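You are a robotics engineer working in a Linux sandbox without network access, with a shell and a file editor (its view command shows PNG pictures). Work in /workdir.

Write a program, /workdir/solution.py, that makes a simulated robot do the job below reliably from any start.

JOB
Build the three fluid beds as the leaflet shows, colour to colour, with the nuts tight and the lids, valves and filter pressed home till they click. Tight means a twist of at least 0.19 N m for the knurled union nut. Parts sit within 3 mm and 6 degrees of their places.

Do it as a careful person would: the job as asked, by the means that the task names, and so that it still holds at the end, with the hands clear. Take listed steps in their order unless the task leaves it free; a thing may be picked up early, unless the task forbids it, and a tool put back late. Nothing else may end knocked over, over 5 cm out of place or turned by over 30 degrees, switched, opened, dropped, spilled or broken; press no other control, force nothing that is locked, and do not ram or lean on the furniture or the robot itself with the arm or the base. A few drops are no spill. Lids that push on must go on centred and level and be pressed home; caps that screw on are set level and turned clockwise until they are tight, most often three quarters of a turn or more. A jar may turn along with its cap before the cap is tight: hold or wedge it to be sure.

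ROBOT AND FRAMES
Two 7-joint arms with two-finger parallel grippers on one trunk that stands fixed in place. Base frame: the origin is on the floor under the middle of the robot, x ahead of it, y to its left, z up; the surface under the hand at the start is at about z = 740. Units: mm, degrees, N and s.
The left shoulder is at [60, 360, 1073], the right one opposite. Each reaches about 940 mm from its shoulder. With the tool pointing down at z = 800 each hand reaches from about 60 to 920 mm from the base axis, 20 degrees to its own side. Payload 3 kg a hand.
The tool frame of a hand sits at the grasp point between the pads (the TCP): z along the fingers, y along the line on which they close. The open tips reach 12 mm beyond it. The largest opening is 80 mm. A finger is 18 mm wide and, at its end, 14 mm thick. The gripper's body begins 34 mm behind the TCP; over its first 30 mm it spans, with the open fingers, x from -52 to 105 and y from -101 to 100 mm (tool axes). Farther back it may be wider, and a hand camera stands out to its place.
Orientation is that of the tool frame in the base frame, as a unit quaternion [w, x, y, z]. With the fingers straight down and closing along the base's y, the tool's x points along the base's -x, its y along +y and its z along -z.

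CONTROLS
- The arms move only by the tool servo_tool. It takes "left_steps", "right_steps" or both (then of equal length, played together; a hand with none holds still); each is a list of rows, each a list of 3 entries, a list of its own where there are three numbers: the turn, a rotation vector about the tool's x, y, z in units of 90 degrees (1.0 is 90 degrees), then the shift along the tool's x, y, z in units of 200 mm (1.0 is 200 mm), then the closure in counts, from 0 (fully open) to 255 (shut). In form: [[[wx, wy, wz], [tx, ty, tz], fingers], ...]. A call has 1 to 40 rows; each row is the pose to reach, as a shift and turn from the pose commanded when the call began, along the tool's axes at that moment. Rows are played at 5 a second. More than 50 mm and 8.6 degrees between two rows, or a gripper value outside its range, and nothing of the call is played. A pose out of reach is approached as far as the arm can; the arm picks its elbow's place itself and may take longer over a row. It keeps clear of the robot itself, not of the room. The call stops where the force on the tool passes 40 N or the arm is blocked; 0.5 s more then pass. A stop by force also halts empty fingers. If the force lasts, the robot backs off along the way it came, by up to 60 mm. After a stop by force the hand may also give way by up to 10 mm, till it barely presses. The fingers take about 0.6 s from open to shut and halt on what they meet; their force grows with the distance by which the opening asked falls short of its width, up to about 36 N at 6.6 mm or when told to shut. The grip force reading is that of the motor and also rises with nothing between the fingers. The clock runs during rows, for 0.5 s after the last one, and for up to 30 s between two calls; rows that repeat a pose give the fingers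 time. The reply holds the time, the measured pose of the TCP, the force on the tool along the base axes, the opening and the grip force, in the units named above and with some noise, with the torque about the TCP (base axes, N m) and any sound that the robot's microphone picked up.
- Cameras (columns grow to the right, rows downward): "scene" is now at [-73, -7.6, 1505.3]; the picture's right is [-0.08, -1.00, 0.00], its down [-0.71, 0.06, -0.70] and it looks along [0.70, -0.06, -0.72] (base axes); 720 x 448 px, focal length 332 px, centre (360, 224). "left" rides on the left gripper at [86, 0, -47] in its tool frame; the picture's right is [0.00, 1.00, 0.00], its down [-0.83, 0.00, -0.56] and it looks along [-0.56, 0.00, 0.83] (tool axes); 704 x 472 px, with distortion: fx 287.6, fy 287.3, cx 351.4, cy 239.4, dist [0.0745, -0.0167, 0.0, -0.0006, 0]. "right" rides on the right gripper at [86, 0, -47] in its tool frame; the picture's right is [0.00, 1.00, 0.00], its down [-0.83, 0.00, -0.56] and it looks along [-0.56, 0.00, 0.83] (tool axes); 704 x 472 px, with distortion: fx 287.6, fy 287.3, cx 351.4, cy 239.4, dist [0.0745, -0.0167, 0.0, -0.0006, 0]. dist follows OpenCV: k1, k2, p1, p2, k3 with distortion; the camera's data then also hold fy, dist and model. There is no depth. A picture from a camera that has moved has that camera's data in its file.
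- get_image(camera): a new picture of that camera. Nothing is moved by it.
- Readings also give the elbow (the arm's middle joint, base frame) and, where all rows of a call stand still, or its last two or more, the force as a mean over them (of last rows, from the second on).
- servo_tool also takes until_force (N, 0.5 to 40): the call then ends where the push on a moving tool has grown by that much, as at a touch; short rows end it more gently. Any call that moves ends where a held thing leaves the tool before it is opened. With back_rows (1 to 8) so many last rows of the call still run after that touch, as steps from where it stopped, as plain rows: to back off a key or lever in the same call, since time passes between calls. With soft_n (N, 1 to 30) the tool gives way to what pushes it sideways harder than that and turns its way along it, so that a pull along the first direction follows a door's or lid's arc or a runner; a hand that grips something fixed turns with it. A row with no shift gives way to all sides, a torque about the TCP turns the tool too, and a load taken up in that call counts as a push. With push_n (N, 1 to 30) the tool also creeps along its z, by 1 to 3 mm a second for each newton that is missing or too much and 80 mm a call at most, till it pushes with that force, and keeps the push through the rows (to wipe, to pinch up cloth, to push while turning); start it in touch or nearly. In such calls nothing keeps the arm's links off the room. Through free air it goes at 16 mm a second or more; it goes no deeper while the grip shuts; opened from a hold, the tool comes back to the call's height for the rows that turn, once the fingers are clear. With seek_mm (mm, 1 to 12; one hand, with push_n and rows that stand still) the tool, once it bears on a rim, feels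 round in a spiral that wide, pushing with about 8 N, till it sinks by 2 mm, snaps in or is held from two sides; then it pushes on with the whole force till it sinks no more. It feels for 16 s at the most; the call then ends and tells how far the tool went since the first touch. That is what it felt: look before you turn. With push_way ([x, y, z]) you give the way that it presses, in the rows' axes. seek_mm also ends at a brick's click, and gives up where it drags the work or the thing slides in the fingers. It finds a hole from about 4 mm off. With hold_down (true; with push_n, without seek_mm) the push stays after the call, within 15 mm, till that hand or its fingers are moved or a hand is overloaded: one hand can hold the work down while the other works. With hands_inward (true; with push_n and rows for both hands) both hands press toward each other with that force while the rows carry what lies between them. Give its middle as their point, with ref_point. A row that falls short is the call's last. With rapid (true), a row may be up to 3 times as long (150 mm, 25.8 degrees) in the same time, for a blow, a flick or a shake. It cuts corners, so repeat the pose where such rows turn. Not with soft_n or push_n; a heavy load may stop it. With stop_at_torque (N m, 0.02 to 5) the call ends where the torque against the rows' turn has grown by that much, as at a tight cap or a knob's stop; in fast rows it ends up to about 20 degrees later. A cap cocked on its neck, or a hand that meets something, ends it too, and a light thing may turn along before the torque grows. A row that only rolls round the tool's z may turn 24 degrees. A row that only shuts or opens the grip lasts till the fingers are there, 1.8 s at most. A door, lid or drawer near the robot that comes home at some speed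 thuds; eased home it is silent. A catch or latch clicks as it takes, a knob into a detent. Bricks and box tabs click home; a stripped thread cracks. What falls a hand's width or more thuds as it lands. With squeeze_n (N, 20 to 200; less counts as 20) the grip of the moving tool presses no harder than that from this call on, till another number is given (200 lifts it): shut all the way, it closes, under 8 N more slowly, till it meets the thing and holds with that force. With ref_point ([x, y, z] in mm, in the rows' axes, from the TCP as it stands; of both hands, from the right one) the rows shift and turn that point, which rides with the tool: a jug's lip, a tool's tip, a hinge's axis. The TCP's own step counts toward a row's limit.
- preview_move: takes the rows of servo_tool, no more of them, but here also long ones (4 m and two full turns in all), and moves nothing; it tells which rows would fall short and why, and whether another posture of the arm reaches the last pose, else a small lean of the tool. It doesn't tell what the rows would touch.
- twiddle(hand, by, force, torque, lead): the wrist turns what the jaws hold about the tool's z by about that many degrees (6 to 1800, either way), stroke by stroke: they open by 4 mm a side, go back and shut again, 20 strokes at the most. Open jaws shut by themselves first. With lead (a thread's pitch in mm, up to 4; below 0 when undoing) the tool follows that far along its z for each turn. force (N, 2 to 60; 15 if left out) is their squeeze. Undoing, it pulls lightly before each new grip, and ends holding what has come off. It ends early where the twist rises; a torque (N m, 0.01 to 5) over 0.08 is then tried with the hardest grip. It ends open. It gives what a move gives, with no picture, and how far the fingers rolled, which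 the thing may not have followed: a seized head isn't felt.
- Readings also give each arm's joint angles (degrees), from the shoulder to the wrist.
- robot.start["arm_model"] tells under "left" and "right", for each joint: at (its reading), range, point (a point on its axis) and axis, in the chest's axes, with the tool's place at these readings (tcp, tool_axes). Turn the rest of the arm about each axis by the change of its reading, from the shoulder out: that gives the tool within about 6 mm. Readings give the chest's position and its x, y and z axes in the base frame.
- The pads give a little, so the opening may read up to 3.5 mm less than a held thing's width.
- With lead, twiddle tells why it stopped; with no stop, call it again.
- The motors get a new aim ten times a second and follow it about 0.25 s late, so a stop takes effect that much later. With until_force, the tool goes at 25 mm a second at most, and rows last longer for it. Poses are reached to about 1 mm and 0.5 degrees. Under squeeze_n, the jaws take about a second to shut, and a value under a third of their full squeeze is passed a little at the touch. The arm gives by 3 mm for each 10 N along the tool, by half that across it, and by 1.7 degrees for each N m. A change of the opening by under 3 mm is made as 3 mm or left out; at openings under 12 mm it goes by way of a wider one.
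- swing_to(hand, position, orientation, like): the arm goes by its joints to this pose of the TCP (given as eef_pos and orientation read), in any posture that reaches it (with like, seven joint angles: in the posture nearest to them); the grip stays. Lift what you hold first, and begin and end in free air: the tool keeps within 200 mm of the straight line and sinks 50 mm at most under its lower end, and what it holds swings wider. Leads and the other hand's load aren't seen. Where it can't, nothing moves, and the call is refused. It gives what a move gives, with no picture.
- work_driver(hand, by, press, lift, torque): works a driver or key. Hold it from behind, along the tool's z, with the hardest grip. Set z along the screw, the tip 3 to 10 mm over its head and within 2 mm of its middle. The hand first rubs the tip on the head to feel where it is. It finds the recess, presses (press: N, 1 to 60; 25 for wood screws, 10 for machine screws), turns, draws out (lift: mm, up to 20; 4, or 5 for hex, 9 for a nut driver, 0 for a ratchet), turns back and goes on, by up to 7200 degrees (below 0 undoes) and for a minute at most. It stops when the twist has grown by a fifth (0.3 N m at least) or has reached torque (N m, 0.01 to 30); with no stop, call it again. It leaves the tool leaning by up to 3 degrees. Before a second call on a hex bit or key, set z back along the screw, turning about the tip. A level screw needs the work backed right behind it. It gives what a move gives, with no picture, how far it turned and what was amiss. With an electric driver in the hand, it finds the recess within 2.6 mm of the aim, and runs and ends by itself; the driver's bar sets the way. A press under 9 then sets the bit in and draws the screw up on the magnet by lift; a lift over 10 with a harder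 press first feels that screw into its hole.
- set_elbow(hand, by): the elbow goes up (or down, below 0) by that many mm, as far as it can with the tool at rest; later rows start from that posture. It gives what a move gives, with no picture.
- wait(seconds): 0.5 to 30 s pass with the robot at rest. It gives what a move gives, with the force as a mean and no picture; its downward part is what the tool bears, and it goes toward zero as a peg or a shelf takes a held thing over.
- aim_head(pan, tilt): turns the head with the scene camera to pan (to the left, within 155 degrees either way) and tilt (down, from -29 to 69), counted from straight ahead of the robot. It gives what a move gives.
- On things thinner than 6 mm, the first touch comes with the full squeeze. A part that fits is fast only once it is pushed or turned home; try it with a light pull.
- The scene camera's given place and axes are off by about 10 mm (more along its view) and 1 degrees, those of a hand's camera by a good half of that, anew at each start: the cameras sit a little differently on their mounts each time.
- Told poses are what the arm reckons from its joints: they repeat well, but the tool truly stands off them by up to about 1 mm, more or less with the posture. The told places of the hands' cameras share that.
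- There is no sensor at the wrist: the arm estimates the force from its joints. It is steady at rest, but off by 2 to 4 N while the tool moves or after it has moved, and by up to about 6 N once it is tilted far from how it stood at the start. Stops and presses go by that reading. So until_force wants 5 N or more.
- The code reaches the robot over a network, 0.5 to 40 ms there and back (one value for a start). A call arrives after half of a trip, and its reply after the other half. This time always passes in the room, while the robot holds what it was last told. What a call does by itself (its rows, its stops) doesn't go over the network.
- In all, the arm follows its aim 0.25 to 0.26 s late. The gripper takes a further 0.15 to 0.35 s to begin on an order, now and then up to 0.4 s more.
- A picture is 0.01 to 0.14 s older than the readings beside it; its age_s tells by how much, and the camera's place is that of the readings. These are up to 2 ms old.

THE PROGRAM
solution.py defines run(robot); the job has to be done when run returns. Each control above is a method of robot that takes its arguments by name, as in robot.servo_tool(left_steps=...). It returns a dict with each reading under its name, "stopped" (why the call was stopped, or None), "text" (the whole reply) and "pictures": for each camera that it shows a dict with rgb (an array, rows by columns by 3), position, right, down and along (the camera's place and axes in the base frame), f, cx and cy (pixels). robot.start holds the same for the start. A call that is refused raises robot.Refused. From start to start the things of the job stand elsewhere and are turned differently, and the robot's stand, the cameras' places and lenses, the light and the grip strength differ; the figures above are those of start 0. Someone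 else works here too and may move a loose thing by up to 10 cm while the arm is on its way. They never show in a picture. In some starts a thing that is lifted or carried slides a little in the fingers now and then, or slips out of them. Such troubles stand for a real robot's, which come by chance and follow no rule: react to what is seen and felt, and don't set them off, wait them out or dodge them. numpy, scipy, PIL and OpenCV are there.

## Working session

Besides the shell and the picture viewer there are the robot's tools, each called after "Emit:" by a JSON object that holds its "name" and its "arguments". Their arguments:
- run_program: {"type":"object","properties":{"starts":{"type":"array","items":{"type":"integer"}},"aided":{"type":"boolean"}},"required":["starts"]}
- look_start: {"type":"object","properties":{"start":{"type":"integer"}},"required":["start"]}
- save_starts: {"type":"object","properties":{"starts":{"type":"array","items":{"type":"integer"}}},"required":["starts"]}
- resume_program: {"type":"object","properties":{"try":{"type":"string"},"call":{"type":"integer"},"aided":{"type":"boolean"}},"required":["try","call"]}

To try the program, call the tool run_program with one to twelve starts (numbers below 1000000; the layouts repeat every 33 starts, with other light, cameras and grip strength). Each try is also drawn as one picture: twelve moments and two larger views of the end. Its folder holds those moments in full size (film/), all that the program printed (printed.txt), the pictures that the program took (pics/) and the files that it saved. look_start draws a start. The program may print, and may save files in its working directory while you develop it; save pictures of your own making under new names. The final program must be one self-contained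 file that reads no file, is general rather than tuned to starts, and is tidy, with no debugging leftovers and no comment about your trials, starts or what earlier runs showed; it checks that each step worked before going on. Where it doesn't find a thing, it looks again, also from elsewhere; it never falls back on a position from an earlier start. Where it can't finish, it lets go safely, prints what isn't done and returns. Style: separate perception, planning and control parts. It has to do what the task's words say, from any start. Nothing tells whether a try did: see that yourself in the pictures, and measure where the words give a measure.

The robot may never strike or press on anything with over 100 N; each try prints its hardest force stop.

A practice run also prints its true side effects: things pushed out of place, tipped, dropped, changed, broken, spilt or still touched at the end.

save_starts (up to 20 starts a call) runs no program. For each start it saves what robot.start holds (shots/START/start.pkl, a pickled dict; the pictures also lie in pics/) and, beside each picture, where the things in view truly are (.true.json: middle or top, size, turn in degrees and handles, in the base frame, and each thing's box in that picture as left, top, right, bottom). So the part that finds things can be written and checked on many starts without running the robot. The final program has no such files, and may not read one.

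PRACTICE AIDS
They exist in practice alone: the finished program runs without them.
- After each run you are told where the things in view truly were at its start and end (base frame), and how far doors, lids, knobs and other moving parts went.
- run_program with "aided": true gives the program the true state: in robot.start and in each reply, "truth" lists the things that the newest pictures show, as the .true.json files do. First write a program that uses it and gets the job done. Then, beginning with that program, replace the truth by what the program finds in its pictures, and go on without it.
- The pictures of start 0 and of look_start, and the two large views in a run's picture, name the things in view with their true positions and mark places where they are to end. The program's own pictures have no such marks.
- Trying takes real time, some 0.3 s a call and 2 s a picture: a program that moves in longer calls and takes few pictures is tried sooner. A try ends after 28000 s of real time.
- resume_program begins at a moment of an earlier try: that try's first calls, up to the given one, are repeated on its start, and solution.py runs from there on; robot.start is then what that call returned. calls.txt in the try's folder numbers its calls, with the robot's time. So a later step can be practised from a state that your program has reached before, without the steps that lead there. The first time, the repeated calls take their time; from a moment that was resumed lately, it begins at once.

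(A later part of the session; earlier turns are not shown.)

```bash
cd /workdir/dev/src; cat g_plan.py
```

```text
# ======================================================================================
# Planning: clearance, grasps, free spots and routes
# ======================================================================================

HAND_BODY = np.vstack(
    [grid_points([-18, 0, 18], np.linspace(-102, 102, 21), [-34, -58, -83, -108]),
     grid_points([-52, -42, -32], [-16, 0, 16], [-45, -62, -80]),
     grid_points([-25, 0, 25], [-90, -68], [-115, -155])]
    + [grid_points([x], [-13, 0, 13], [z]) for x, z in
       [(35, -85), (55, -75), (73, -61), (85, -55), (97, -49), (103, -58), (109, -68), (90, -82)]]
    + [circle(np.array([0, 0, z]), radius, 12)[0] for z, radius in [(-110, 45), (-150, 50), (-200, 65), (-250, 65)]])

# The fingertips' height over the foot of a standing part, and where along a lying part they may take it.
TIP_HEIGHT = {"disc": 5.5, "ring": 4.5, "tube": 40.0, "nut": 12.0, "lid": 8.0, "valve": 25.0, "filter": 30.0}
STATIONS = {"valve": (12, 16, 8, -3, -7), "filter": (4, -4, 12, -12, 17, -20)}
# The soft ring stays round only when it is held by its wall: the opening then, and its middle's offset.
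WALL_GRIP, WALL_OFFSET = 7.0, 18.5

# Leans of the hand: to stand a valve or the filter up, to get at an awkward part, to tip one over.
RAISING_LEAN, AWKWARD_LEANS, TIPPING_LEANS = -47.0, (0, 10, -15, 20, 30, -30, 42, -47), (-50, -45, 40, 45)

# A fitted tube keeps the palm off its nut, so the pads' corners take the nut from the side, just short of its axis.
PAD_CORNER, NUT_GRIP_HEIGHT = np.array([-9.0, 0.8, 12.0]), 28.0
# Pads that slip far on a tight nut are wedged off it, so its last turn is made in short, gentle strokes.
SHORT_STROKE, LAST_TURN = 13.0, 60.0

# Heights of the TCP: clear of the work, ready to begin, and parked out of the other arm's way.
CLEAR_HEIGHT, READY_HEIGHT, PARKED_HEIGHT = 970.0, 1060.0, 1330.0


@lru_cache(maxsize=200)
def hand_points(opening):
    depths, *outline = np.array(FINGER_SECTIONS, float)[::-1].T
    fingers = []
    for z, side in product((12, 7, 2, -5, -14, -24), (1, -1)):
        half, inner, outer = (np.interp(z, depths, values) for values in outline)
        fingers.append(grid_points(np.linspace(-half, half, 5), side * (opening / 2 + np.linspace(inner, outer, 4)), [z]))
    return np.vstack(fingers + [HAND_BODY])


def hand_at(position, rotation, opening):
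    return hand_points(round(opening)) @ rotation.T + position


def clearance(points, solids, enough=20.0):
    for solid in solids:
        if not isinstance(solid, Body) or ((points - solid.centre) ** 2).sum(1).min() < (40 + enough) ** 2:
            enough = min(enough, float(solid.distance(points).min()))
    return enough


def view_pose(target, distance, yaw, lean):
    rotation = tool_rotation(yaw, lean)
    return target - rotation @ (CAMERA_PLACE + distance * CAMERA_SIGHT), rotation


def centred(held):
    """How a part sits in the tool's frame once the pads have closed on it."""
    axis = held.axis if abs(held.axis[1]) > 0.7 else unit(held.axis * [1, 0, 1])
    x, y, z = held.centre
    return replace(held, centre=np.array([x, np.sign(y) * WALL_OFFSET * (held.kind == "ring"), z]), axis=axis)


def by_cost(grasps, like):
    """Grasps from best to worst, in favour of those turned like the given rotation."""
    return sorted(grasps, key=lambda g: g.cost - (0 if like is None else np.trace(like.T @ g.rotation) > 2.97))


def lean_for(held, elevation):
    """The lean of the hand that brings a held part's axis nearest to this elevation, and what is left."""
    leans = np.radians(np.arange(-50, 50.1, 0.25))
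    heights = -held.axis[0] * np.sin(leans) - held.axis[2] * np.cos(leans)
    misses = np.abs(np.degrees(np.arcsin(np.clip(heights, -1, 1))) - elevation)
    best = np.argmin(misses + 10 * np.abs(leans))
    return float(np.degrees(leans[best])), float(misses[best])


def holding_pose(held, centre, yaw, elevation=90.0):
    """The tool's pose that puts a held part's middle at `centre`."""
    rotation = tool_rotation(yaw, lean_for(held, elevation)[0])
    return centre - rotation @ held.centre, rotation


def fitting_pose(held, seat, frame, yaw):
    """The tool's pose when it has brought a held part as far into its seat as it can."""
    position, rotation = holding_pose(held, frame.to_base(seat.centre), yaw)
    return at_height(position, max(position[2], frame.origin[2] + RELEASE_HEIGHT.get(seat.kind, 0))), rotation


def resting_pose(held, spot, yaw, elevation):
    """The tool's pose that puts a held part on this spot of the table, or as near it as the fingers allow."""
    part = held.carried(*holding_pose(held, spot, yaw, elevation)).resting_on(spot[2])
    position, rotation = holding_pose(held, part.centre, yaw, elevation)
    return position + max(spot[2] + 1 - hand_at(position, rotation, 70)[:, 2].min(), 0) * UP, rotation


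def likeliest_offset(misses, yaw):
    """Where to try next for a seat that was missed at these offsets. The camera errs most along its sight."""
    offsets = grid_points(np.arange(-5, 5.1, 0.25), np.arange(-3, 3.1, 0.25), [0])
    chance = 1 / (1 + (offsets[:, 0] / 2) ** 2 + offsets[:, 1] ** 2) ** 2
    offsets = offsets @ turn(UP, yaw).T
    for miss in misses:
        chance *= 1 - 0.8 * np.exp(-(np.linalg.norm(offsets - miss * [1, 1, 0], axis=1) / 1.05) ** 4)
    return offsets[chance.argmax()]


def resting_elevation(part):
    """How a part is to be put down. An overturned one is righted by way of its side."""
    if part.kind in STATIONS:
        return LYING_SLOPE.get(part.kind, 0.0)
    return 90.0 if part.tilt < 135 else 0.0


def grip_lines(part):
    """Ways to take a part: yaw, place of the fingertips, width between the pads, room needed, drawback."""
    for yaw in np.arange(0, 360, 15) + (heading(part.axis) if part.tilt > 5 else 0):
        skew = abs(direction(yaw + 90) @ part.axis)
        if abs(part.axis[2]) > 0.8 or part.kind == "ring":
            along = (TIP_HEIGHT[part.kind] if part.axis[2] > 0 else 3) - part.layers[-1][1]
            tips = part.centre + along * part.axis * np.sign(part.axis[2])
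            width = part.girth(along, 99) if part.axis[2] > 0 else 2 * part.radius
            if skew < 0.1 and part.kind == "ring":
                for offset in (WALL_OFFSET, -WALL_OFFSET):
                    yield yaw, tips + offset * direction(yaw + 90), WALL_GRIP, WALL_GRIP, 0.0
            elif skew < 0.1:
                yield yaw, tips, width, width, 0.0
        elif skew < 0.52:
            for rank, station in enumerate(STATIONS.get(part.kind, (0, 15) if part.kind == "tube" else (0,))):
                width = part.girth(station - 8, station + 8)
                for depth, drawback in ((min(width / 2 - 1.8, 11), 0), (3.5, 2)):
                    yield (yaw, part.centre + station * part.axis - depth * UP, width, width + 20 * skew,
                           drawback + 0.6 * rank + 10 * skew)
        elif skew > 0.95 and part.kind in STATIONS:
            length = part.layers[-1][1] - part.layers[0][0]
            for shift in (0, 2, -2, 4, -4, 6, -6):
                yield (yaw, at_height(part.centre + shift * direction(yaw), part.foot + 2), length, length + 2,
                       2.5 + 0.3 * abs(shift) + 60 * (1 - skew))


@dataclass
class Grasp:
    side: str
    position: np.ndarray
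    rotation: np.ndarray
    width: float
    opening: float
    held: Body
    cost: float


@dataclass
class Strokes:
    """How a hand turns a nut: from the first yaw to the last, again and again."""
    side: str
    axis_point: np.ndarray
    lean: float
    first: float
    last: float
    shortfall: float = 4.0
    squeeze: float = 200.0

    @property
    def middle(self):
        return (self.first + self.last) / 2

    def next(self, turn_left):
        """The stroke for a nut that has this far to go."""
        span = self.first - self.last
        if turn_left > LAST_TURN + SHORT_STROKE:
            return replace(self, last=self.first - min(turn_left - LAST_TURN, span))
        half = min(SHORT_STROKE, span - 3) / 2
        return replace(self, first=self.middle + half, last=self.middle - half, shortfall=1.5, squeeze=29.0)

    def pose(self, yaw):
        rotation = tool_rotation(yaw, self.lean)
        return self.axis_point - self.shortfall * direction(yaw) - rotation @ PAD_CORNER, rotation

    def arc(self, start, end, shift=np.zeros(3), sink=0.0):
        shares = np.linspace(0, 1, int(np.ceil(abs(end - start) / 6)) + 1)[1:]
        poses = [self.pose(start + (end - start) * share) for share in shares]
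        return [(position + shift - sink * share * UP, rotation) for (position, rotation), share in zip(poses, shares)]


class Planner:
    def __init__(self, bench, reaches):
        self.bench, self.reaches = bench, reaches
        self.shunned = {side: [] for side in reaches}

    def solids(self, side, but=None):
        return self.bench.fixtures(side) + [part for part in self.bench.loose if part is not but]

    def shun(self, side, position, rotation):
        """Keeps later plans away from a pose that the arm didn't get to."""
        self.shunned[side].append((position, rotation))

    def within_reach(self, side, position, rotation, spare=0.0):
        reach = self.reaches[side]
        return (reach.allows(position, rotation, spare) and reach.sign * position[1] > -330
                and self.bench.wall.beyond(reach.wrist(position, rotation)) > reach.FOREARM_BULK + 25 + spare)

    def comfortable(self, side, position, rotation, margin=8.0):
        if any(flat_distance(position, place) < 25 and np.trace(rotation.T @ turned) > 2.9
               for place, turned in self.shunned[side]):
            return False
        return (self.within_reach(side, position, rotation)
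                and (rotation[2, 2] < -0.9 or self.reaches[side].posture(position, rotation)[1] > margin))

    def grasps(self, part, side, leans, solids, room=1.3, drawbacks=99.0):
        """The grasps by one arm that keep clear of these solids."""
        reach, table, found = self.reaches[side], self.bench.manifold(side).table, []
        higher = [other for other in solids if other in self.bench.loose and other.centre[2] > part.centre[2]]
        if clearance(part.rim_points() + 8 * UP, higher) < -1:
            return []
        for (yaw, tips, width, span, drawback), lean in product(list(grip_lines(part)), leans):
            rotation, edge = tool_rotation(yaw, lean), 9 * np.clip(lean / 40, -1, 1)
            position = tips - rotation @ [edge, 0, 12]
            position[2] += max(table + 1.5 - (position + rotation @ [9 * np.sign(lean), 0, 12])[2], 0)
            if drawback > drawbacks or not self.within_reach(side, position, rotation):
                continue
            held = centred(part.held_by(position, rotation))
            for gap in (6, 3):
                points = hand_at(position, rotation, span + 2 * gap)
                free = clearance(points, solids, 6.0)
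                if (free > room and points[-len(HAND_BODY):, 2].min() > table + 6
                        and part.distance(points, hollow=part.kind == "ring").min() > 1):
                    cost = (drawback + 0.05 * abs(lean) + 0.01 * abs(reach.roll(position, yaw) + 20)
                            + 0.1 * max(reach.stretch(position, rotation) - 690, 0)
                            - 0.7 * free - 0.3 * gap - 0.004 * reach.sign * position[1])
                    found.append(Grasp(side, position, rotation, width, span + 2 * gap, held, cost))
        return found

    def fitting_yaw(self, held, seat, side):
        """The yaw at which a hand can bring a held part into its seat, or None."""
        frame = self.bench.frames[side]
        centre = frame.to_base(seat.centre)
        solids = [s for s in self.solids(side) if not (isinstance(s, Body) and flat_distance(s.centre, centre) < 5)]
        for room, yaw in product((8, 3), (0, -20, 20, -45, 45, -70, -90)):
            yaw = frame.yaw + self.reaches[side].sign * yaw
            position, rotation = fitting_pose(held, seat, frame, yaw)
            if (clearance(hand_at(position, rotation, 2 * held.radius + 12), solids) > room
                    and self.comfortable(side, position, rotation)):
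                return yaw
        return None

    def fitting_grasp(self, part, seat, sides, like=None, solids=None, margin=14.0):
        """A grasp from which the part can go straight into its seat, or None."""
        lean = 0.0 if part.tilt < 20 else RAISING_LEAN
        if lean and part.kind not in STATIONS:
            return None
        grasps = [grasp for side in sides for grasp in
                  self.grasps(part, side, [lean], solids or self.solids(side, part), drawbacks=0.5)]
        for grasp in by_cost(grasps, like):
            if (lean_for(grasp.held, 90)[1] < 1
                    and self.comfortable(grasp.side, grasp.position, grasp.rotation, margin if like is None else 8)
                    and self.fitting_yaw(grasp.held, seat, grasp.side) is not None):
                return grasp
        return None

    def moving_grasp(self, part, sides, like=None, solids=None, room=1.3):
        """Any grasp from which the part can be put down as it should lie, or None."""
        elevation = resting_elevation(part)
        leans = TIPPING_LEANS if abs(90 - part.tilt - elevation) > 50 else AWKWARD_LEANS
        grasps = [grasp for side in sides
                  for grasp in self.grasps(part, side, leans, solids or self.solids(side, part), room)]
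        for grasp in by_cost(grasps, like):
            if lean_for(grasp.held, elevation)[1] < 12 and self.comfortable(grasp.side, grasp.position, grasp.rotation):
                return grasp
        return None

    def free_spots(self, side):
        """Places on the table with room all round, away from the work; first those before the manifold."""
        bench = self.bench
        near = bench.frames[side].to_base([-190, 130 * self.reaches[side].sign, 0])
        spots = Map(bench.low, bench.high, 20.0).points.reshape(-1, 3) + bench.manifold(side).table * UP
        room = np.min([solid.distance(spots + 5 * UP) for solid in self.solids(side)], 0)
        edge = bench.clutter.to_edge[bench.clutter.patch.index(spots)]
        cost = np.linalg.norm(spots - near, axis=1) - 3 * np.minimum(room, 80)
        good = (room > 45) & (edge > 90) & (bench.manifold().plate.beyond(spots) > 100)
        return spots[good][np.argsort(cost[good])]

    def resting_place(self, held, elevation, side):
        """The spot and yaw at which a hand can put a part down so that it is easy to take up again for fitting."""
        solids = self.solids(side)
        seats = [seat for seat in self.bench.open_seats() if (seat.kind, seat.colour) == (held.kind, held.colour)]
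        kinds = list(HEIGHTS)
        lasting = self.bench.fixtures(side, self.bench.seats) + [
            part for part in self.bench.loose if kinds.index(part.kind) >= kinds.index(held.kind)]
        offset = heading(holding_pose(held, UP, 0, elevation)[1] @ held.axis) if elevation < 45 else 0
        for spot, course in product(self.free_spots(side)[:150], (0, -30, 30, -60, -90)):
            yaw = course * self.reaches[side].sign - offset
            pose = resting_pose(held, spot, yaw, elevation)
            if not self.within_reach(side, *pose, 25) or clearance(hand_at(*pose, 70), solids) < 8:
                continue
            part = held.carried(*pose).resting_on(spot[2])
            upright = elevation > 45 or held.kind in STATIONS
            if self.comfortable(side, *pose) and (
                    self.fitting_grasp(part, seats[0], self.reaches, solids=lasting, margin=18) if upright
                    else self.moving_grasp(part, self.reaches, solids=solids)):
                return spot, yaw
        raise Trouble(f"there is no free place for the {held}")

    def blocker(self, part):
        """The loose part that is most in the way of taking this one, or None."""
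        grasp = self.moving_grasp(part, self.reaches, solids=self.bench.fixtures(None))
        if grasp is None:
            return None
        points = np.vstack([hand_at(grasp.position, grasp.rotation, grasp.opening), part.rim_points() + 8 * UP])
        return self.nearest_loose(points, but=part)

    def nearest_loose(self, points, but=None):
        others = [part for part in self.bench.loose if part is not but and clearance(points, [part]) < 5]
        return min(others, key=lambda part: clearance(points, [part]), default=None)

    def hemmed_in(self):
        """A loose part that no hand could take once the beds stand, or None."""
        beds = [seat for seat in self.bench.seats if seat.kind != "filter"]
        return next((part for part in self.bench.loose
                     if not self.moving_grasp(part, self.reaches, solids=self.bench.fixtures(None, beds), room=4)), None)

    def nut_strokes(self, nut, loose):
        """The longest strokes with which a hand can turn this nut among these loose parts."""
        options = []
        for side, lean in product(self.reaches, (50, 38)):
            frame = self.bench.frames[side]
            plan = Strokes(side, frame.to_base(at_height(nut.centre, NUT_GRIP_HEIGHT)), lean, frame.yaw, frame.yaw)
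            solids = self.bench.fixtures(side, [body for body in self.bench.fitted if body is not nut]) + loose

            def possible(yaw):
                return clearance(hand_at(*plan.pose(yaw), 68), solids) > 4 and self.comfortable(side, *plan.pose(yaw))

            if possible(frame.yaw):
                for step in (8, 4, 2, 1, 0.5):
                    while plan.first - frame.yaw < 32 and possible(plan.first + step):
                        plan.first += step
                    while frame.yaw - plan.last < 32 and possible(plan.last - step):
                        plan.last -= step
            options.append(plan)
        return max(options, key=lambda plan: min(plan.first - plan.last, 30)
                   + 0.01 * self.reaches[plan.side].sign * plan.axis_point[1])

    def nut_blocker(self, nut):
        plan = self.nut_strokes(nut, [])
        yaw = self.bench.frames[plan.side].yaw
        part = self.nearest_loose(np.vstack([hand_at(*pose, 68) for pose in plan.arc(yaw + 14, yaw - 8)]))
        if part is None:
            raise Trouble("no hand can get at a nut")
        return part

    def tamping_pose(self, part, opening, side):
        """The tool's pose with its fingertips on a part's top, one of them on its high side."""
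        solids = [s for s in self.solids(side) if not (isinstance(s, Body) and flat_distance(s.centre, part.centre) < 9)]
        across = heading(part.axis) + 90 if part.tilt > 4 else 0.0
        for lean, spin in product((0, 15, 25), (0, 180, 30, -30, 150, -150, 60, -60, 90, -90)):
            rotation = tool_rotation(across + spin, lean)
            position = at_height(part.centre, part.top) - rotation @ (PAD_CORNER if lean else [0, 0, 12])
            if clearance(hand_at(position - 5 * UP, rotation, opening), solids) > 4 and self.comfortable(side, position, rotation):
                return position, rotation
        raise Trouble(f"the {part} can't be pressed")

    def overlook(self, side, target, distance, yaw, lean):
        """A pose, as near to the wish as may be, from which the hand's camera looks down on a point."""
        solids = self.solids(side)
        for more, extra, spin in product((0, 15, -15, 30, -30, 45, -55), (0, 50, 110), (0, 45, -45, 90, -90, 180)):
            position, rotation = view_pose(target, distance + extra, yaw + spin, np.clip(lean + more, -50, 50))
            if self.comfortable(side, position, rotation) and clearance(hand_at(position, rotation, 80), solids) > 15:
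                return position, rotation
        raise Trouble("a place on the table can't be looked at")

    def hazard(self, side, points):
        """How bad it would be if a part fell at these places: on other things, into a socket or off the table."""
        bench, patch = self.bench, Map(self.bench.low, self.bench.high, 10.0)
        ground = patch.points + (bench.manifold(side).table + 5) * UP
        x, y, _ = np.moveaxis(bench.frames[side].from_base(ground), -1, 0)
        hazard = (3 * ramp(np.min([solid.distance(ground) for solid in self.solids(side)], 0), 40, 20)
                  + 12 * ramp(np.min([np.hypot(x, y - socket) for socket in SOCKET_Y], 0), 70, 40)
                  + 4 * ramp(bench.clutter.to_edge[bench.clutter.patch.index(ground)], 180, 80))
        return hazard[patch.index(points)]

    def courses(self, side, start, goal, laden):
        """Ways across the table, the best first: straight, or by a corner at which the hand turns."""
        (p0, r0), (p1, r1) = start, goal
        if laden:
            p0, p1 = (at_height(end, min(p0[2], p1[2])) for end in (p0, p1))
        middle = (p0 + p1) / 2
        corners = Map(np.minimum(p0, p1) - 180, np.maximum(p0, p1) + 200, 45.0).points.reshape(-1, 3)
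        corners = np.vstack([middle, corners + middle[2] * UP])
        ends, shares = np.array([p0, p1])[:, None], np.linspace(0.02, 0.98, 25)[:, None, None, None]
        hazard = self.hazard(side, ends + shares * (corners - ends)).mean(0) if laden else 0
        cost = (np.linalg.norm(corners - ends, axis=2) * (1 + hazard)).sum(0)
        cost[0] -= 60
        for index in np.argsort(cost)[:90]:
            yield [(p0, r0)] + ([(corners[index], r0), (corners[index], r1)] if index else []) + [(p1, r1)]

    def raised(self, side, poses, cloud):
        """The poses, lifted as far as things in the way of these points of the tool demand, or None."""
        solids, reach, heights, lift = self.solids(side), self.reaches[side], [], 0
        for position, rotation in poses:
            room = min(12.0, 1 + 0.2 * min(flat_distance(position, poses[end][0]) for end in (0, -1)))
            points = cloud @ rotation.T + position
            lift = max(lift - 16, TABLE_Z + 14 - points[:, 2].min(), 0)
            while clearance(points + lift * UP, solids) < room or clearance(points + (lift - 10) * UP, solids) <= 0:
                lift += 8
                if lift > 200:
                    return None
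            heights.append(position[2] + lift)
        apart = np.abs(np.subtract.outer(range(len(poses)), range(len(poses))))
        heights = (heights - 14 * np.maximum(apart - 1, 0)).max(1)
        poses = [(at_height(position, z), rotation) for (position, rotation), z in zip(poses, heights)]
        return poses if all(reach.allows(*pose, -5) for pose in poses) else None

    def route(self, side, joints, start, goal, opening, held):
        """Waypoints to a pose that keep the hand clear of all things and the forearm clear of the wall."""
        reach = self.reaches[side]
        cloud = np.vstack([hand_points(round(opening))] + ([held.rim_points()] if held else []))
        for stops in self.courses(side, start, goal, held is not None):
            poses = [pose for leg in zip(stops, stops[1:]) for pose in reach.between(*leg, 12 if held else 17, 3.9)]
            if all(reach.allows(*pose, -40) for pose in poses) and (poses := self.raised(side, stops[:1] + poses, cloud)):
                waypoints = poses[:-1:2] + [poses[-1], goal]
                to_wall = self.bench.wall.beyond(reach.forearm_track(joints, [start] + waypoints)).min(1)
                if to_wall.min() > min(reach.FOREARM_BULK, to_wall[0] - 1):
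                    return waypoints
        raise Trouble(f"there is no free way for the {side} hand")
```

```bash
cd /workdir/dev; cat src/b_view.py src/b2_colour.py src/zz_debug.py load.py
```

```text
# ======================================================================================
# Perception: pictures
# ======================================================================================

# A hand camera's place in the tool frame, and a line of sight that is well clear of the fingers.
CAMERA_PLACE, CAMERA_SIGHT = np.array([86.0, 0.0, -47.0]), direction(180, 67)
# Outline of a finger in the tool frame: (z, half width, inner side, outer side) from its pad.
FINGER_SECTIONS = [(12, 9, 0, 14), (-5, 9, 0, 15), (-24, 10.5, 13, 26), (-34, 10.5, 13, 26)]


class View:
    """One picture with its camera. `mount` corrects the told camera pose, in the camera's axes."""

    def __init__(self, picture, mount=np.zeros(6), tool=None):
        self.rgb = np.ascontiguousarray(picture["rgb"])
        self.focal = np.array([picture["f"], picture.get("fy", picture["f"])], float)
        self.middle = np.array([picture["cx"], picture["cy"]], float)
        self.dist = np.array(picture.get("dist", np.zeros(5)), float)
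        self.told_place = np.array(picture["position"], float)
        self.told_axes = np.column_stack([picture[k] for k in ("right", "down", "along")])
        self.tool = tool
        self.cache = {}
        self.remount(mount)

    def remount(self, mount):
        self.place = self.told_place + self.told_axes @ mount[:3]
        self.axes = self.told_axes @ Rotation.from_rotvec(mount[3:]).as_matrix()
        self.clear = np.zeros(self.rgb.shape[:2], np.uint8)
        self.clear[4:-4, 4:-4] = 1
        if self.tool is not None:
            self._mask_fingers(*self.tool)

    def _mask_fingers(self, tcp, rotation, width):
        for side in (1, -1):
            sections = [[[x * (half + 1.5), side * (width / 2 + y), z + 1.5 * (z > 0)]
                         for x in (1, -1) for y in (inner - 2.5, outer + 2)]
                        for z, half, inner, outer in FINGER_SECTIONS]
            for lower, upper in zip(sections, sections[1:]):
                corners = self.project(np.array(lower + upper) @ rotation.T + tcp)
                cv2.fillConvexPoly(self.clear, cv2.convexHull(corners.astype(np.int32)), 0)

    def project(self, points):
        local = (np.asarray(points, float) - self.place) @ self.axes
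        depth = np.maximum(local[..., 2], 1.0)
        x, y = local[..., 0] / depth, local[..., 1] / depth
        k1, k2, p1, p2, k3 = self.dist
        r2 = np.minimum(x * x + y * y, 3.0)
        gain = 1 + r2 * (k1 + r2 * (k2 + r2 * k3))
        x, y = np.clip(x, -9, 9), np.clip(y, -9, 9)
        bent = np.stack([x * gain + 2 * p1 * x * y + p2 * (r2 + 2 * x * x),
                         y * gain + p1 * (r2 + 2 * y * y) + 2 * p2 * x * y], -1)
        return bent * self.focal + self.middle

    def ground(self, pixels, z):
        """Where the rays through these pixels meet the level z."""
        bent = ((np.asarray(pixels, float) - self.middle) / self.focal).reshape(-1, 1, 2)
        flat = cv2.undistortPoints(bent, np.eye(3), self.dist).reshape(-1, 2)
        rays = np.column_stack([flat, np.ones(len(flat))]) @ self.axes.T
        return self.place + rays * ((z - self.place[2]) / np.minimum(rays[:, 2:], -1e-3))

    def lookup(self, image, pixels):
        """Nearest-pixel values of an image of this view's size."""
        column = np.clip(np.rint(pixels[..., 0]).astype(int), 0, image.shape[1] - 1)
        row = np.clip(np.rint(pixels[..., 1]).astype(int), 0, image.shape[0] - 1)
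        return image[row, column]

    def sees(self, points):
        return self.lookup(self.clear, self.project(points)) > 0

    def normals(self, points, tangents):
        pixels = self.project(points)
        along = unit(self.project(points + 0.1 * tangents) - pixels)
        return pixels, np.stack([along[..., 1], -along[..., 0]], -1)

    def find_edges(self, points, tangents, reach):
        """Looks across each outline point for the picture's edge.

        Gives its offset in pixels, the change of the point's own offset for each mm that it
        moves, and how clear the edge is, from 0 (there is none) to 1.
        """
        pixels, normals = self.normals(points, tangents)
        steps = np.arange(-reach - 2, reach + 2.01, 0.5)
        probe = (pixels[:, None] + normals[:, None] * steps[:, None]).astype(np.float32)
        profile = cv2.remap(tone(self), probe[..., 0], probe[..., 1], cv2.INTER_CUBIC,
                            borderMode=cv2.BORDER_REPLICATE)
        profile /= profile.mean(1, keepdims=True)
        slope = 2 * np.linalg.norm(gaussian_filter1d(profile, 1.4, axis=1, order=1), axis=2)[:, 3:-3]
        steps = steps[4:-4]
        before, here, after = slope[:, :-2], slope[:, 1:-1], slope[:, 2:]
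        merit = here * (here >= before) * (here >= after) * np.exp(-0.5 * (steps / reach) ** 2)
        best = np.arange(len(points)), merit.argmax(1)
        curve = np.minimum(before[best] - 2 * here[best] + after[best], -1e-9)
        offset = steps[best[1]] + np.clip(0.25 * (before[best] - after[best]) / curve, -0.5, 0.5)
        gain = np.stack([((self.project(points + 0.1 * e) - pixels) * normals).sum(1) * 10
                         for e in np.eye(3)], 1)
        return offset, gain, np.minimum(merit[best] / 0.2, 1) * (merit[best] > 0.025) * self.lookup(self.clear, pixels)


@lru_cache(maxsize=8)
def tone(view):
    """The picture with its blacks raised, so that ratios in it aren't ruled by grain."""
    level = max(float(np.median(view.rgb[::8, ::8].max(-1))), 40.0)
    return view.rgb.astype(np.float32) + np.float32(0.25 * level)


def robust_step(rows, offsets, scale, prior_weight, prior_offset):
    """One least-squares step that ignores stray edges and leans on a prior."""
    step = np.zeros(rows.shape[1])
    for width in (3 * scale, 2 * scale, scale, scale):
        weights = 1 / (1 + ((offsets - rows @ step) / width) ** 2) ** 2
        step = np.linalg.solve(rows.T @ (rows * weights[:, None]) + np.diag(prior_weight),
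                               rows.T @ (offsets * weights) + prior_weight * prior_offset)
    return step


def circle(centre, radius, count):
    angles = np.linspace(0, 2 * np.pi, count, endpoint=False)
    outward = np.column_stack([np.cos(angles), np.sin(angles), np.zeros(count)])
    return centre + radius * outward, np.cross(UP, outward)


# ======================================================================================
# Perception: colours
# ======================================================================================

def ramp(x, zero, one):
    return np.clip((x - zero) / np.float32(one - zero), 0, 1)


def hues(view):
    """Redness, blueness and lightness against the table's wood, which cancels cast and exposure."""
    if "hues" not in view.cache:
        logs = np.log(cv2.GaussianBlur(view.rgb.astype(np.float32), (0, 0), 0.8) + 6)
        maps = np.stack([logs[..., 0] - logs[..., 1], logs[..., 2] - logs[..., 1], logs.max(2)])
        samples = maps[:, ::6, ::6].reshape(3, -1)
        wood = np.array([0.24, -0.41, 4.8])
        for radius in (0.2, 0.12, 0.1):
            near = (np.hypot(*(samples[:2] - wood[:2, None])) < radius) & (samples[2] > wood[2] - 0.8)
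            if near.sum() > 50:
                wood = np.median(samples[:, near], 1)
        view.cache["hues"] = (maps - wood[:, None, None]).astype(np.float16)
    return view.cache["hues"].astype(np.float32)


def _neutral(red, blue):
    return ramp(blue - red, 0.17, 0.3) * ramp(np.hypot(red + 0.2, blue - 0.35), 0.42, 0.28)


COLOUR_RULES = {
    "wood": lambda r, b, l: ramp(np.hypot(1.6 * r, b + 0.02), 0.26, 0.16) * ramp(l, -1.3, -0.9),
    "cream": lambda r, b, l: ramp(b - r, 0.13, 0.24) * ramp(np.hypot(r + 0.16, b - 0.27), 0.36, 0.24)
    * ramp(l, -0.5, -0.25),
    "white": lambda r, b, l: ramp(b - r, 0.1, 0.22) * ramp(np.hypot(r + 0.16, b - 0.27), 0.4, 0.28)
    * ramp(l, -0.75, -0.45),
    "grey": lambda r, b, l: _neutral(r, b) * ramp(l, 0.0, -0.2) * ramp(l, -1.45, -1.1),
    "black": lambda r, b, l: ramp(b - r, 0.05, 0.2) * ramp(np.hypot(r + 0.2, b - 0.35), 0.55, 0.4)
    * ramp(l, -0.7, -1.0),
    "purple": lambda r, b, l: ramp(b, 0.55, 0.75) * ramp(r, -0.2, -0.05) * ramp(r, 0.6, 0.45),
    "green": lambda r, b, l: ramp(r, -0.35, -0.5) * ramp(b, 0.05, -0.15),
    "orange": lambda r, b, l: ramp(r, 0.3, 0.42) * ramp(r, 0.95, 0.8) * ramp(b, -0.15, -0.3),
    "red": lambda r, b, l: ramp(r, 0.4, 0.6) * ramp(b, -0.18, -0.03) * ramp(b, 0.7, 0.55),
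    "blue": lambda r, b, l: ramp(b, 0.58, 0.75) * ramp(r, -0.25, -0.38),
    "brass": lambda r, b, l: ramp(b + r, -0.12, -0.25) * ramp(np.abs(r), 0.25, 0.15),
}


def likeness(view, colour):
    """For each pixel, from 0 to 1, how much it looks like this colour."""
    if colour not in view.cache:
        view.cache[colour] = COLOUR_RULES[colour](*hues(view)).astype(np.float16)
    return view.cache[colour]




# ---- dev only: logging, records, checkpoints
import pickle as _pk, time as _tm, traceback as _tb, copy as _cp
np.set_printoptions(precision=1, suppress=True, linewidth=200)
_NAME={'disc':'porous disc','ring':'sealing ring','tube':'powder tube','nut':'knurled union nut','lid':'dust lid','valve':'needle valve','filter':'air filter'}
class _D: n=0; log=None; truth=[]; recs=[]; depth=0; job=None; clock=0; tag=''; t0=_tm.time(); troubles=0; subject=None; strokes=0
def _L(*a): print(f'{_D.n:4d} {_D.clock:6.0f}',' '*_D.depth,*a,file=_D.log,flush=True)
class _Rob:
    def __init__(s,r): s.r=r; s.start=r.start; s.Refused=r.Refused
    def __getattr__(s,name):
        def f(**kw):
            _D.n+=1
            if _tm.time()-_D.t0>_CAP*60: raise SystemError('time cap')
            try: out=getattr(s.r,name)(**kw)
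            except s.r.Refused as e: _L('REFUSED',name,e); raise
            _D.clock=out.get('clock',_D.clock)
            if name=='get_image': _D.truth=out.get('truth') or []; _D.pic=out['pictures'][kw['camera']]
            else:
                sd='left' if 'left_steps' in kw else 'right' if 'right_steps' in kw else kw.get('hand')
                if sd:
                    ex=[l for l in out['text'].split('\n') if 'heard' in l or 'reach' in l]
                    _L('  .',name[:5],sd[0],len(kw.get(sd+'_steps',[])),*[k[:7] for k in kw if k in('until_force','stop_at_torque')],np.array(out[sd+'_eef_pos']),'F',np.array(out[sd+'_contact_force']),'Mz',out[sd+'_moment'][2],'w',out[sd+'_width'],'q',np.array(out[sd+'_joint angles']).round().astype(int),'STOP '+out['stopped'] if out['stopped'] else '',*[e[-150:] for e in ex])
            return out
        return f
def _true(b):
    c=[t for t in _D.truth if t['name']==_NAME[b.kind]]
    if not c: return ''
    t=min(c,key=lambda t:np.linalg.norm(b.centre-t['centre'])); return f"true {t['centre']} tilt {t.get('tilt')} err {b.centre-t['centre']}"
def _show(x): return f'{x} {x.centre} t{x.tilt:.0f} h{heading(x.axis):.0f}' if isinstance(x,Body) else str(x) if isinstance(x,(str,np.ndarray,float,int)) else ''
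def _wrap(cls,name,after=None):
    f=getattr(cls,name)
    def g(self,*a,**k):
        _L(name,*map(_show,a)); _D.depth+=1; old=_D.tag
        _D.tag=name
        if name in('inspect','take'): _D.subject=a[0]
        try:
            r=f(self,*a,**k)
            if after: after(self,r,*a)
            return r
        except Trouble as e:
            if not getattr(e,'seen',0):
                _L('TROUBLE',e); e.seen=1; _D.troubles+=1
                if _D.troubles>_MAXT: raise SystemError('too many troubles')
            raise
        finally: _D.depth-=1; _D.tag=old
    setattr(cls,name,g)
def _state(j): return dict(n=_D.n,bench=j.bench,tight=j.tight,side=j.arm.side,arms={s:{k:v for k,v in a.__dict__.items() if k!='robot'} for s,a in j.arms.items()})
def _ckpt(j,*a):
    f=j.bench.clutter.field; j.bench.clutter.field=None
    _pk.dump(_plain(_state(j)),open(f'ck{_D.n}.pkl','wb')); j.bench.clutter.field=f; _L('CKPT',len(j.bench.fitted),len(j.tight))
def _plain(x,memo=None):
    memo={} if memo is None else memo
    if isinstance(x,(Body,Frame,Block,Bench,Clutter,Map,Reach)):
        if id(x) not in memo: memo[id(x)]={'__c':type(x).__name__,**{k:_plain(v,memo) for k,v in x.__dict__.items()}}
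        return memo[id(x)]
    if isinstance(x,dict): return {k:_plain(v,memo) for k,v in x.items()}
    if isinstance(x,list): return [_plain(v,memo) for v in x]
    return x
def _rich(x,memo=None):
    memo={} if memo is None else memo
    if isinstance(x,dict) and '__c' in x:
        if id(x) not in memo: o=memo[id(x)]=object.__new__(globals()[x['__c']]); o.__dict__.update({k:_rich(v,memo) for k,v in x.items() if k!='__c'})
        return memo[id(x)]
    if isinstance(x,dict): return {k:_rich(v,memo) for k,v in x.items()}
    if isinstance(x,list): return [_rich(v,memo) for v in x]
    return x
_look=Arm.look
def _look2(self):
    v=_look(self); j=_D.job; b=j.bench
    r=_plain(dict(n=_D.n,tag=_D.tag,side=self.side,pic={**_D.pic,'rgb':cv2.imencode('.png',v.rgb)[1]},mount=self.mount,tool=v.tool,truth=_D.truth,held=j.held,subject=_D.subject,frame=b and b.frames[self.side],fitted=b and b.fitted,loose=b and b.loose))
    _pk.dump(r,open(f'v{_D.n:04d}.pkl','wb')); _L('  look',_D.tag); return v
Arm.look=_look2
for _n in 'survey find_missing take put_down set_aside fit insert check tighten tamp'.split():
    if hasattr(Job,_n): _wrap(Job,_n)
_wrap(Job,'persist',_ckpt)
_wrap(Job,'grip',lambda j,r,p,g:_L('held',_show(j.held),g.side,'yaw',round(tool_yaw(g.rotation)),'lean',round(np.degrees(np.arcsin(-g.rotation[2,0]))),'open',round(g.opening)))
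_wrap(Job,'line_up',lambda j,r,s:_L('lined aim',j.held.carried(*r[:2]).centre,'nominal',j.bench.frames[j.arm.side].to_base(s.centre),'depth %.1f'%r[2]))
_fh=find_held
def find_held(v,h,pose):
    r=_fh(v,h,pose); _L('inhand',h,h.centre,'->',*((r.centre,'swing %.1f'%angle_between(h.axis,r.axis),'tilt %.1f'%r.carried(*pose).tilt,_true(r.carried(*pose))) if r else ('NONE',_true(h.carried(*pose))))); return r
_wrap(Job,'inspect',lambda j,r,b:_L('seen',_show(r[0]),'rise %.1f'%r[1],_true(r[0])))
_tw=Arm.twist
def _tw2(self,arc,ax,lim):
    r=_tw(self,arc,ax,lim); _D.strokes+=1; t=''
    if _PEEK and _D.strokes%_PEEK==0:
        self.robot.get_image(camera=self.side); c=[t for t in _D.truth if t['name']==_NAME['nut'] and flat_distance(t['centre'],ax)<20]
        t=c and (c[0]['centre'],c[0]['yaw'],c[0]['tilt'])
    _L('twist %.2f'%r,t); return r
Arm.twist=_tw2
_wrap(Bench,'measure',lambda b,r,p,*a:_L('->',_show(p),_true(p)))
_run=run; _init=Job.__init__
def _init2(self,robot): _D.job=self; _init(self,robot)
Job.__init__=_init2
def run(robot):
    _D.log=open('log.txt','w'); t0=_tm.time(); c0=_tm.process_time(); rob=_Rob(robot)
    try:
        if _RESUME:
            st=_rich(_pk.load(open(_RESUME,'rb'))); _D.n=st['n']
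            def init(j,robot):
                _D.job=j; j.robot=robot; j.arms={}
                for s,d in st['arms'].items(): a=j.arms[s]=object.__new__(Arm); a.__dict__.update(d); a.robot=robot; a.joints=getattr(a,'joints',a.reach.posture(*a.pose)[0])
                j.arm=j.arms[st['side']]; j.held=None; j.bench=st['bench']; j.tight=st['tight']; j.bench.clutter.carve([]); j.bench.wall=j.bench.clutter.wall(j.bench.manifold().frame)
                j.planner=Planner(j.bench,{s:a.reach for s,a in j.arms.items()})
            Job.__init__=init; Job.survey=lambda j:None
        if _UNTIL:
            bs=Job.build_step; ks=list(HEIGHTS)
            def step(j,kind):
                if ks.index(kind)>ks.index(_UNTIL): raise SystemError('until')
                bs(j,kind)
            Job.build_step=step
        _run(rob)
    except Exception: _L(_tb.format_exc()); print(_tb.format_exc()[-500:])
    finally: print('real',round(_tm.time()-t0),'cpu',round(_tm.process_time()-c0))
import pickle, glob, sys, time, numpy as np, cv2
np.set_printoptions(precision=2,suppress=True,linewidth=170)
def source(skip=('zz',)):
    g={'__name__':'sol'}
    import types; m=types.ModuleType('sol'); sys.modules['sol']=m
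    for f in open('/workdir/dev/order.txt').read().split():
        exec(compile(open(f'/workdir/dev/src/{f}.py').read(),f'/workdir/dev/src/{f}.py','exec'),m.__dict__)
    return m
def rec(n):
    return pickle.load(open(glob.glob(f'/workdir/runs/01[2-4]_start{n}/rec.pkl')[0],'rb'))
def views(S,R):
    cal={r['side']:r for r in R if r['tag']=='calib'}
    V=[S.View(r['pic'],cal[r['side']]['mount'],r['tool']) for r in R if r['tag'] in('cal','survey')]
    fr=S.Frame((cal['left']['frame'][0]+cal['right']['frame'][0])/2,(cal['left']['frame'][1]+cal['right']['frame'][1])/2)
    T={}
    for r in R:
        for t in r.get('truth') or []: T[(t['name'],tuple(np.round(np.array(t['centre'])/4)))]=t
    return V,fr,list(T.values())
def crop(S,v,bodies,at=None,half=45,out=300,screens=()):
    at=bodies[0].centre if at is None else at
    c=v.project(at); r=half*288/np.linalg.norm(at-v.place)*1.1; k=out/2/r
    A=np.array([[k,0,out/2-k*c[0]],[0,k,out/2-k*c[1]]]); im=cv2.warpAffine(v.rgb,A,(out,out),flags=cv2.INTER_CUBIC)
    for b in bodies:
        P=b.outline(v.place,3)[0]; P=P[S.unhidden(v,P,list(screens))] if screens else P
        for p in v.project(P)@A[:,:2].T+A[:,2]: cv2.circle(im,(int(round(p[0])),int(round(p[1]))),0,(0,255,255),-1)
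    return im[::-1,::-1]
def sheet(ims,cols):
    ims=list(ims)+[ims[0]*0]*(-len(ims)%cols)
    cv2.imwrite('/tmp/m.png',np.vstack([np.hstack(ims[i:i+cols]) for i in range(0,len(ims),cols)])[...,::-1])
def rich(S,x,memo=None):
    memo={} if memo is None else memo
    if isinstance(x,dict) and '__c' in x:
        if id(x) not in memo: o=memo[id(x)]=object.__new__(getattr(S,x['__c'])); o.__dict__.update({k:rich(S,v,memo) for k,v in x.items() if k!='__c'})
        return memo[id(x)]
    if isinstance(x,dict): return {k:rich(S,v,memo) for k,v in x.items()}
    if isinstance(x,list): return [rich(S,v,memo) for v in x]
    return x
def shots(S,pat,*tags):
    for f in sorted(glob.glob(f'/workdir/runs/{pat}/v*.pkl')):
        r=rich(S,pickle.load(open(f,'rb')))
        if tags and r['tag'] not in tags: continue
        r['pic']['rgb']=cv2.imdecode(r['pic']['rgb'],1); r['view']=S.View(r['pic'],r['mount'],r['tool']); r['file']=f[14:]
        yield r
NAME={'disc':'porous disc','ring':'sealing ring','tube':'powder tube','nut':'knurled union nut','lid':'dust lid','valve':'needle valve','filter':'air filter'}
def true_of(r,b):
    c=[t for t in r['truth'] if t['name']==NAME[b.kind]]
    return min(c,key=lambda t:np.linalg.norm(b.centre-t['centre'])) if c else None
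def first_bench(S,run):
    """Bench from a run's first recorded pictures after the survey (or rebuilt from its survey)."""
    fs=sorted(glob.glob(f'/workdir/runs/{run}/ck*.pkl'),key=lambda f:int(f.split('ck')[-1][:-4]))
    B=rich(S,pickle.load(open(fs[0],'rb')))['bench']; r=next(shots(S,run,'take'))
    B.loose,B.fitted=r['loose'],[]; B.clutter.carve([]); B.wall=B.clutter.wall(B.manifold().frame); return B
def last_bench(S,run,upto=99999):
    fs=sorted(glob.glob(f'/workdir/runs/{run}/ck*.pkl'),key=lambda f:int(f.split('ck')[-1][:-4])); fs=[f for f in fs if int(f.split('ck')[-1][:-4])<=upto]
    B=rich(S,pickle.load(open(fs[-1],'rb')))['bench']; f=[f for f in sorted(glob.glob(f'/workdir/runs/{run}/v*.pkl')) if int(f[-8:-4])<=upto][-1]; r=rich(S,pickle.load(open(f,'rb')))
    B.loose,B.fitted=r['loose'],r['fitted']; B.clutter.carve([])
    start=pickle.load(open('/workdir/shots/0/start.pkl','rb')); RE={s:S.Reach(start,s) for s in('left','right')}
    return B,S.Planner(B,RE),RE
def survey_of(S,run):
    R=list(shots(S,run,'survey')); st=rich(S,pickle.load(open(sorted(glob.glob(f'/workdir/runs/{run}/ck*.pkl'))[0],'rb')))
    for r in R: r['view'].remount(st['arms'][r['side']]['mount'])
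    T={(t['name'],tuple(np.round(np.array(t['centre'])/6))):t for r in R for t in r['truth'] if t['name'] in NAME.values()}
    return [r['view'] for r in R],st['bench'],list(T.values())
```

```bash
cd /workdir/dev; cat src/h_arm.py; sed -n 1,60p src/d_manifold.py
```

```text
# ======================================================================================
# Control
# ======================================================================================

class Arm:
    """One arm with its jaws and camera."""

    def __init__(self, robot, side):
        self.robot, self.side = robot, side
        self.reach = Reach(robot.start, side)
        self.mount = np.zeros(6)
        self.clicked = False
        self._take(robot.start)
        self._aim_at_reading()
        self.opening = self.width

    @property
    def pose(self):
        return self.position, self.rotation

    @property
    def holding(self):
        return self.opening == 0 and self.width > 3

    def _take(self, reply):
        w, x, y, z = reply[self.side + "_orientation"]
        self.position = np.array(reply[self.side + "_eef_pos"], float)
        self.rotation = Rotation.from_quat([x, y, z, w]).as_matrix()
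        self.force = np.array(reply[self.side + "_contact_force"], float)
        self.moment = np.array(reply[self.side + "_moment"], float)
        self.joints = np.array(reply[self.side + "_joint angles"], float)
        self.width = float(reply[self.side + "_width"])
        self.clicked |= bool(re.search(r"heard:.*(snap|click)", reply["text"]))

    def _aim_at_reading(self):
        self.aim, self.aim_rotation = self.position.copy(), self.rotation.copy()

    def _play(self, rows, **options):
        """Plays rows of (position, rotation, opening) in one call; gives why it stopped, or None."""
        steps = [[(Rotation.from_matrix(self.aim_rotation.T @ rotation).as_rotvec() / (np.pi / 2)).tolist(),
                  (self.aim_rotation.T @ (position - self.aim) / 200).tolist(),
                  int(np.clip(round(255 * (1 - opening / 80)), 0, 255))] for position, rotation, opening in rows]
        try:
            reply = self.robot.servo_tool(**{self.side + "_steps": steps}, **options)
        except self.robot.Refused as refusal:
            raise Trouble(f"a move was refused: {refusal}") from refusal
        self._take(reply)
        self.aim, self.aim_rotation, self.opening = rows[-1]
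        stopped = reply["stopped"] or ("out of reach" if "out of reach" in reply["text"] else None)
        if stopped or np.linalg.norm(self.position - self.aim) > 3 + 0.6 * np.linalg.norm(self.force):
            self._aim_at_reading()
        return stopped

    def follow(self, waypoints, pace=35.0, rest=0, **options):
        """Goes straight from waypoint to waypoint, `pace` mm a row; gives why it stopped, or None."""
        poses = [(self.aim, self.aim_rotation)]
        for waypoint in waypoints:
            poses += self.reach.between(poses[-1], waypoint, pace, 8.0)
        rows = [(*pose, self.opening) for pose in poses[1:] + poses[-1:] * rest]
        while rows:
            count = 1
            while count < min(40, len(rows)) and np.trace(self.aim_rotation.T @ rows[count][1]) > -0.9:
                count += 1
            stopped = self._play(rows[:count], **options)
            if stopped:
                return stopped
            rows = rows[count:]
        return None

    def travel(self, waypoints, **options):
        """A move that is expected to meet nothing."""
        stopped = self.follow(waypoints, **options)
        if stopped:
            raise Trouble(f"the {self.side} arm was stopped: {stopped}")

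    def shift(self, by, **options):
        self.travel([(self.aim + by, self.aim_rotation)], **options)

    def settle(self, position, rotation, tolerance=(0.35, 0.35, 1.5)):
        """Goes to a pose and corrects what the arm's friction leaves over."""
        for gain in (1.0, 0.6, 0.6):
            error = position - self.position
            twist = Rotation.from_matrix(rotation @ self.rotation.T).as_rotvec()
            if np.all(np.abs(error) < tolerance) and np.degrees(np.linalg.norm(twist)) < 0.7:
                return
            self.travel([(self.aim + gain * error, Rotation.from_rotvec(gain * twist).as_matrix() @ self.aim_rotation)],
                        pace=12.0, rest=2)

    def lower(self, z, pace=3.0, force=7.0):
        """Goes straight down to z or to a touch; tells how far above z it ended."""
        goal = self.aim + (z - self.position[2]) * UP
        self.follow([(goal, self.aim_rotation)], pace=pace, rest=1, until_force=force)
        return self.position[2] - z

    def press(self, force, lowest):
        """Bears straight down harder and harder, till the force (less after a click) or a height is reached."""
        start = self.position
        for _ in range(16):
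            missing = force * (0.7 if self.clicked else 1) - self.force[2]
            step = at_height(0.8 * (start - self.position), -np.clip(missing / 4, 1.5, 4))
            if missing < 0 or self.position[2] < lowest or self.follow([(self.aim + step, self.aim_rotation)], 2.0, 1):
                break
        self.relax()

    def relax(self):
        """Takes the push off without moving the tool much."""
        self.follow([(at_height(self.aim, max(self.aim[2], self.position[2])), self.aim_rotation)], pace=5.0)

    def jaws(self, opening, then=()):
        """Sets the opening, and then goes through any poses that are given."""
        if abs(opening - self.opening) > 0.5 or then:
            here = self.aim, self.aim_rotation
            self._play([(*pose, min(opening, 80.0)) for pose in [here] + (list(then) or [here])])

    def shut(self, squeeze=200):
        self._play([(self.aim, self.aim_rotation, 0.0)] * 2, squeeze_n=squeeze)

    def twist(self, arc, axis_point, limit):
        """Turns what is gripped clockwise along an arc, up to a torque; gives the torque about the upright axis."""
        def torque():
            return (self.moment + np.cross(self.position - axis_point, self.force) / 1000)[2]

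        before, width = torque(), self.width
        stopped = self._play([(*pose, self.opening) for pose in arc], stop_at_torque=limit)
        if stopped and not re.search("torque|left the tool", stopped):
            raise Trouble(f"the {self.side} arm was stopped: {stopped}")
        return limit if stopped or self.width < width - 6 else min(torque() - before, limit)

    def take_posture(self, position, rotation):
        """Goes by the joints to a nearby pose in free air, and has the elbow well placed there."""
        x, y, z, w = Rotation.from_matrix(rotation).as_quat().tolist()
        try:
            self._take(self.robot.swing_to(hand=self.side, position=position.tolist(), orientation=[w, x, y, z],
                                           like=self.reach.posture(position, rotation)[0].tolist()))
        except self.robot.Refused:
            return
        self._aim_at_reading()

    def look(self):
        picture = self.robot.get_image(camera=self.side)["pictures"][self.side]
        return View(picture, self.mount, (*self.pose, self.width))
# ======================================================================================
# Perception: the manifold, which is also the cameras' calibration target
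# ======================================================================================

def plate_corners(margin=0.0, z=0.0):
    (x0, x1), (y0, y1) = PLATE_X, PLATE_Y
    return np.array([[x0 - margin, y0 - margin, z], [x1 + margin, y0 - margin, z],
                     [x1 + margin, y1 + margin, z], [x0 - margin, y1 + margin, z]])


def plate_border(margin=0.0, count=30):
    corners = plate_corners(margin)
    share = np.linspace(0.05, 0.95, count)[:, None]
    sides = list(zip(corners, np.roll(corners, -1, 0)))
    return (np.vstack([a + (b - a) * share for a, b in sides]),
            np.vstack([np.tile(unit(b - a), (count, 1)) for a, b in sides]))


def best_frame(score, around, span, step, yaws):
    """The level frame near `around` that gets the highest score(origins, rotation)."""
    xs, ys = (np.arange(-s, s + 0.1, step) for s in span)
    origins = around + np.array([[x, y, 0.0] for x in xs for y in ys])
    scores = np.array([score(origins[:, None], turn(UP, yaw)) for yaw in yaws])
    i, j = np.unravel_index(scores.argmax(), scores.shape)
    return Frame(origins[j], float(yaws[i])), float(scores[i, j])


def spot_manifold(view):
    """Rough frame of the manifold in a wide view: a dark plate with three coloured collars."""
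    (x0, _), (y0, y1) = PLATE_X, PLATE_Y
    inside = np.array([[x, y, 0] for x in (x0 + 8, x0 + 35) for y in np.linspace(y0 + 8, y1 - 8, 12)]
                      + [[x, y, 0] for x in (-20, 5, 30) for y in (y0 + 8, y0 + 35)])
    outside = plate_border(22, 8)[0]
    collars = np.vstack([circle(np.array([0, y, 0]), 31, 16)[0][5:12] for y in SOCKET_Y])
    dark = np.maximum(likeness(view, "grey"), likeness(view, "black"))
    vivid = np.max([likeness(view, colour) for colour in BED_COLOURS], 0)

    def score(origins, rotation):
        def mean(image, points):
            return view.lookup(image, view.project(origins + points @ rotation.T)).mean(1)
        return mean(dark, inside) - mean(dark, outside) + mean(vivid, collars)

    centre = np.array([640.0, 0.0, TABLE_Z + PLATE_HEIGHT])
    frame, merit = best_frame(score, centre, (240, 420), 6, np.arange(-30, 31, 5))
    return frame if merit > 0.7 else None


def find_holes(view, frame, span, yaw_span):
    """Pixels of the plate's four holes, sought as one pattern near `frame`; None if it isn't there."""
    grey = cv2.GaussianBlur(np.log(tone(view)).mean(2), (0, 0), 1.0)
    cores = np.array([circle(centre, 0.4 * radius, 4)[0] for centre, radius in HOLES])
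    rims = np.array([circle(centre, radius + 4, 8)[0] for centre, radius in HOLES])

    def contrast(origins, rotation, which):
        def values(points):
            return view.lookup(grey, view.project(origins + points[which] @ rotation.T))
        return values(rims).min(1) - values(cores).mean(1)

    def score(origins, rotation):
        return np.mean([np.clip(contrast(origins, rotation, k), -0.1, 0.5) for k in range(4)], 0)
```

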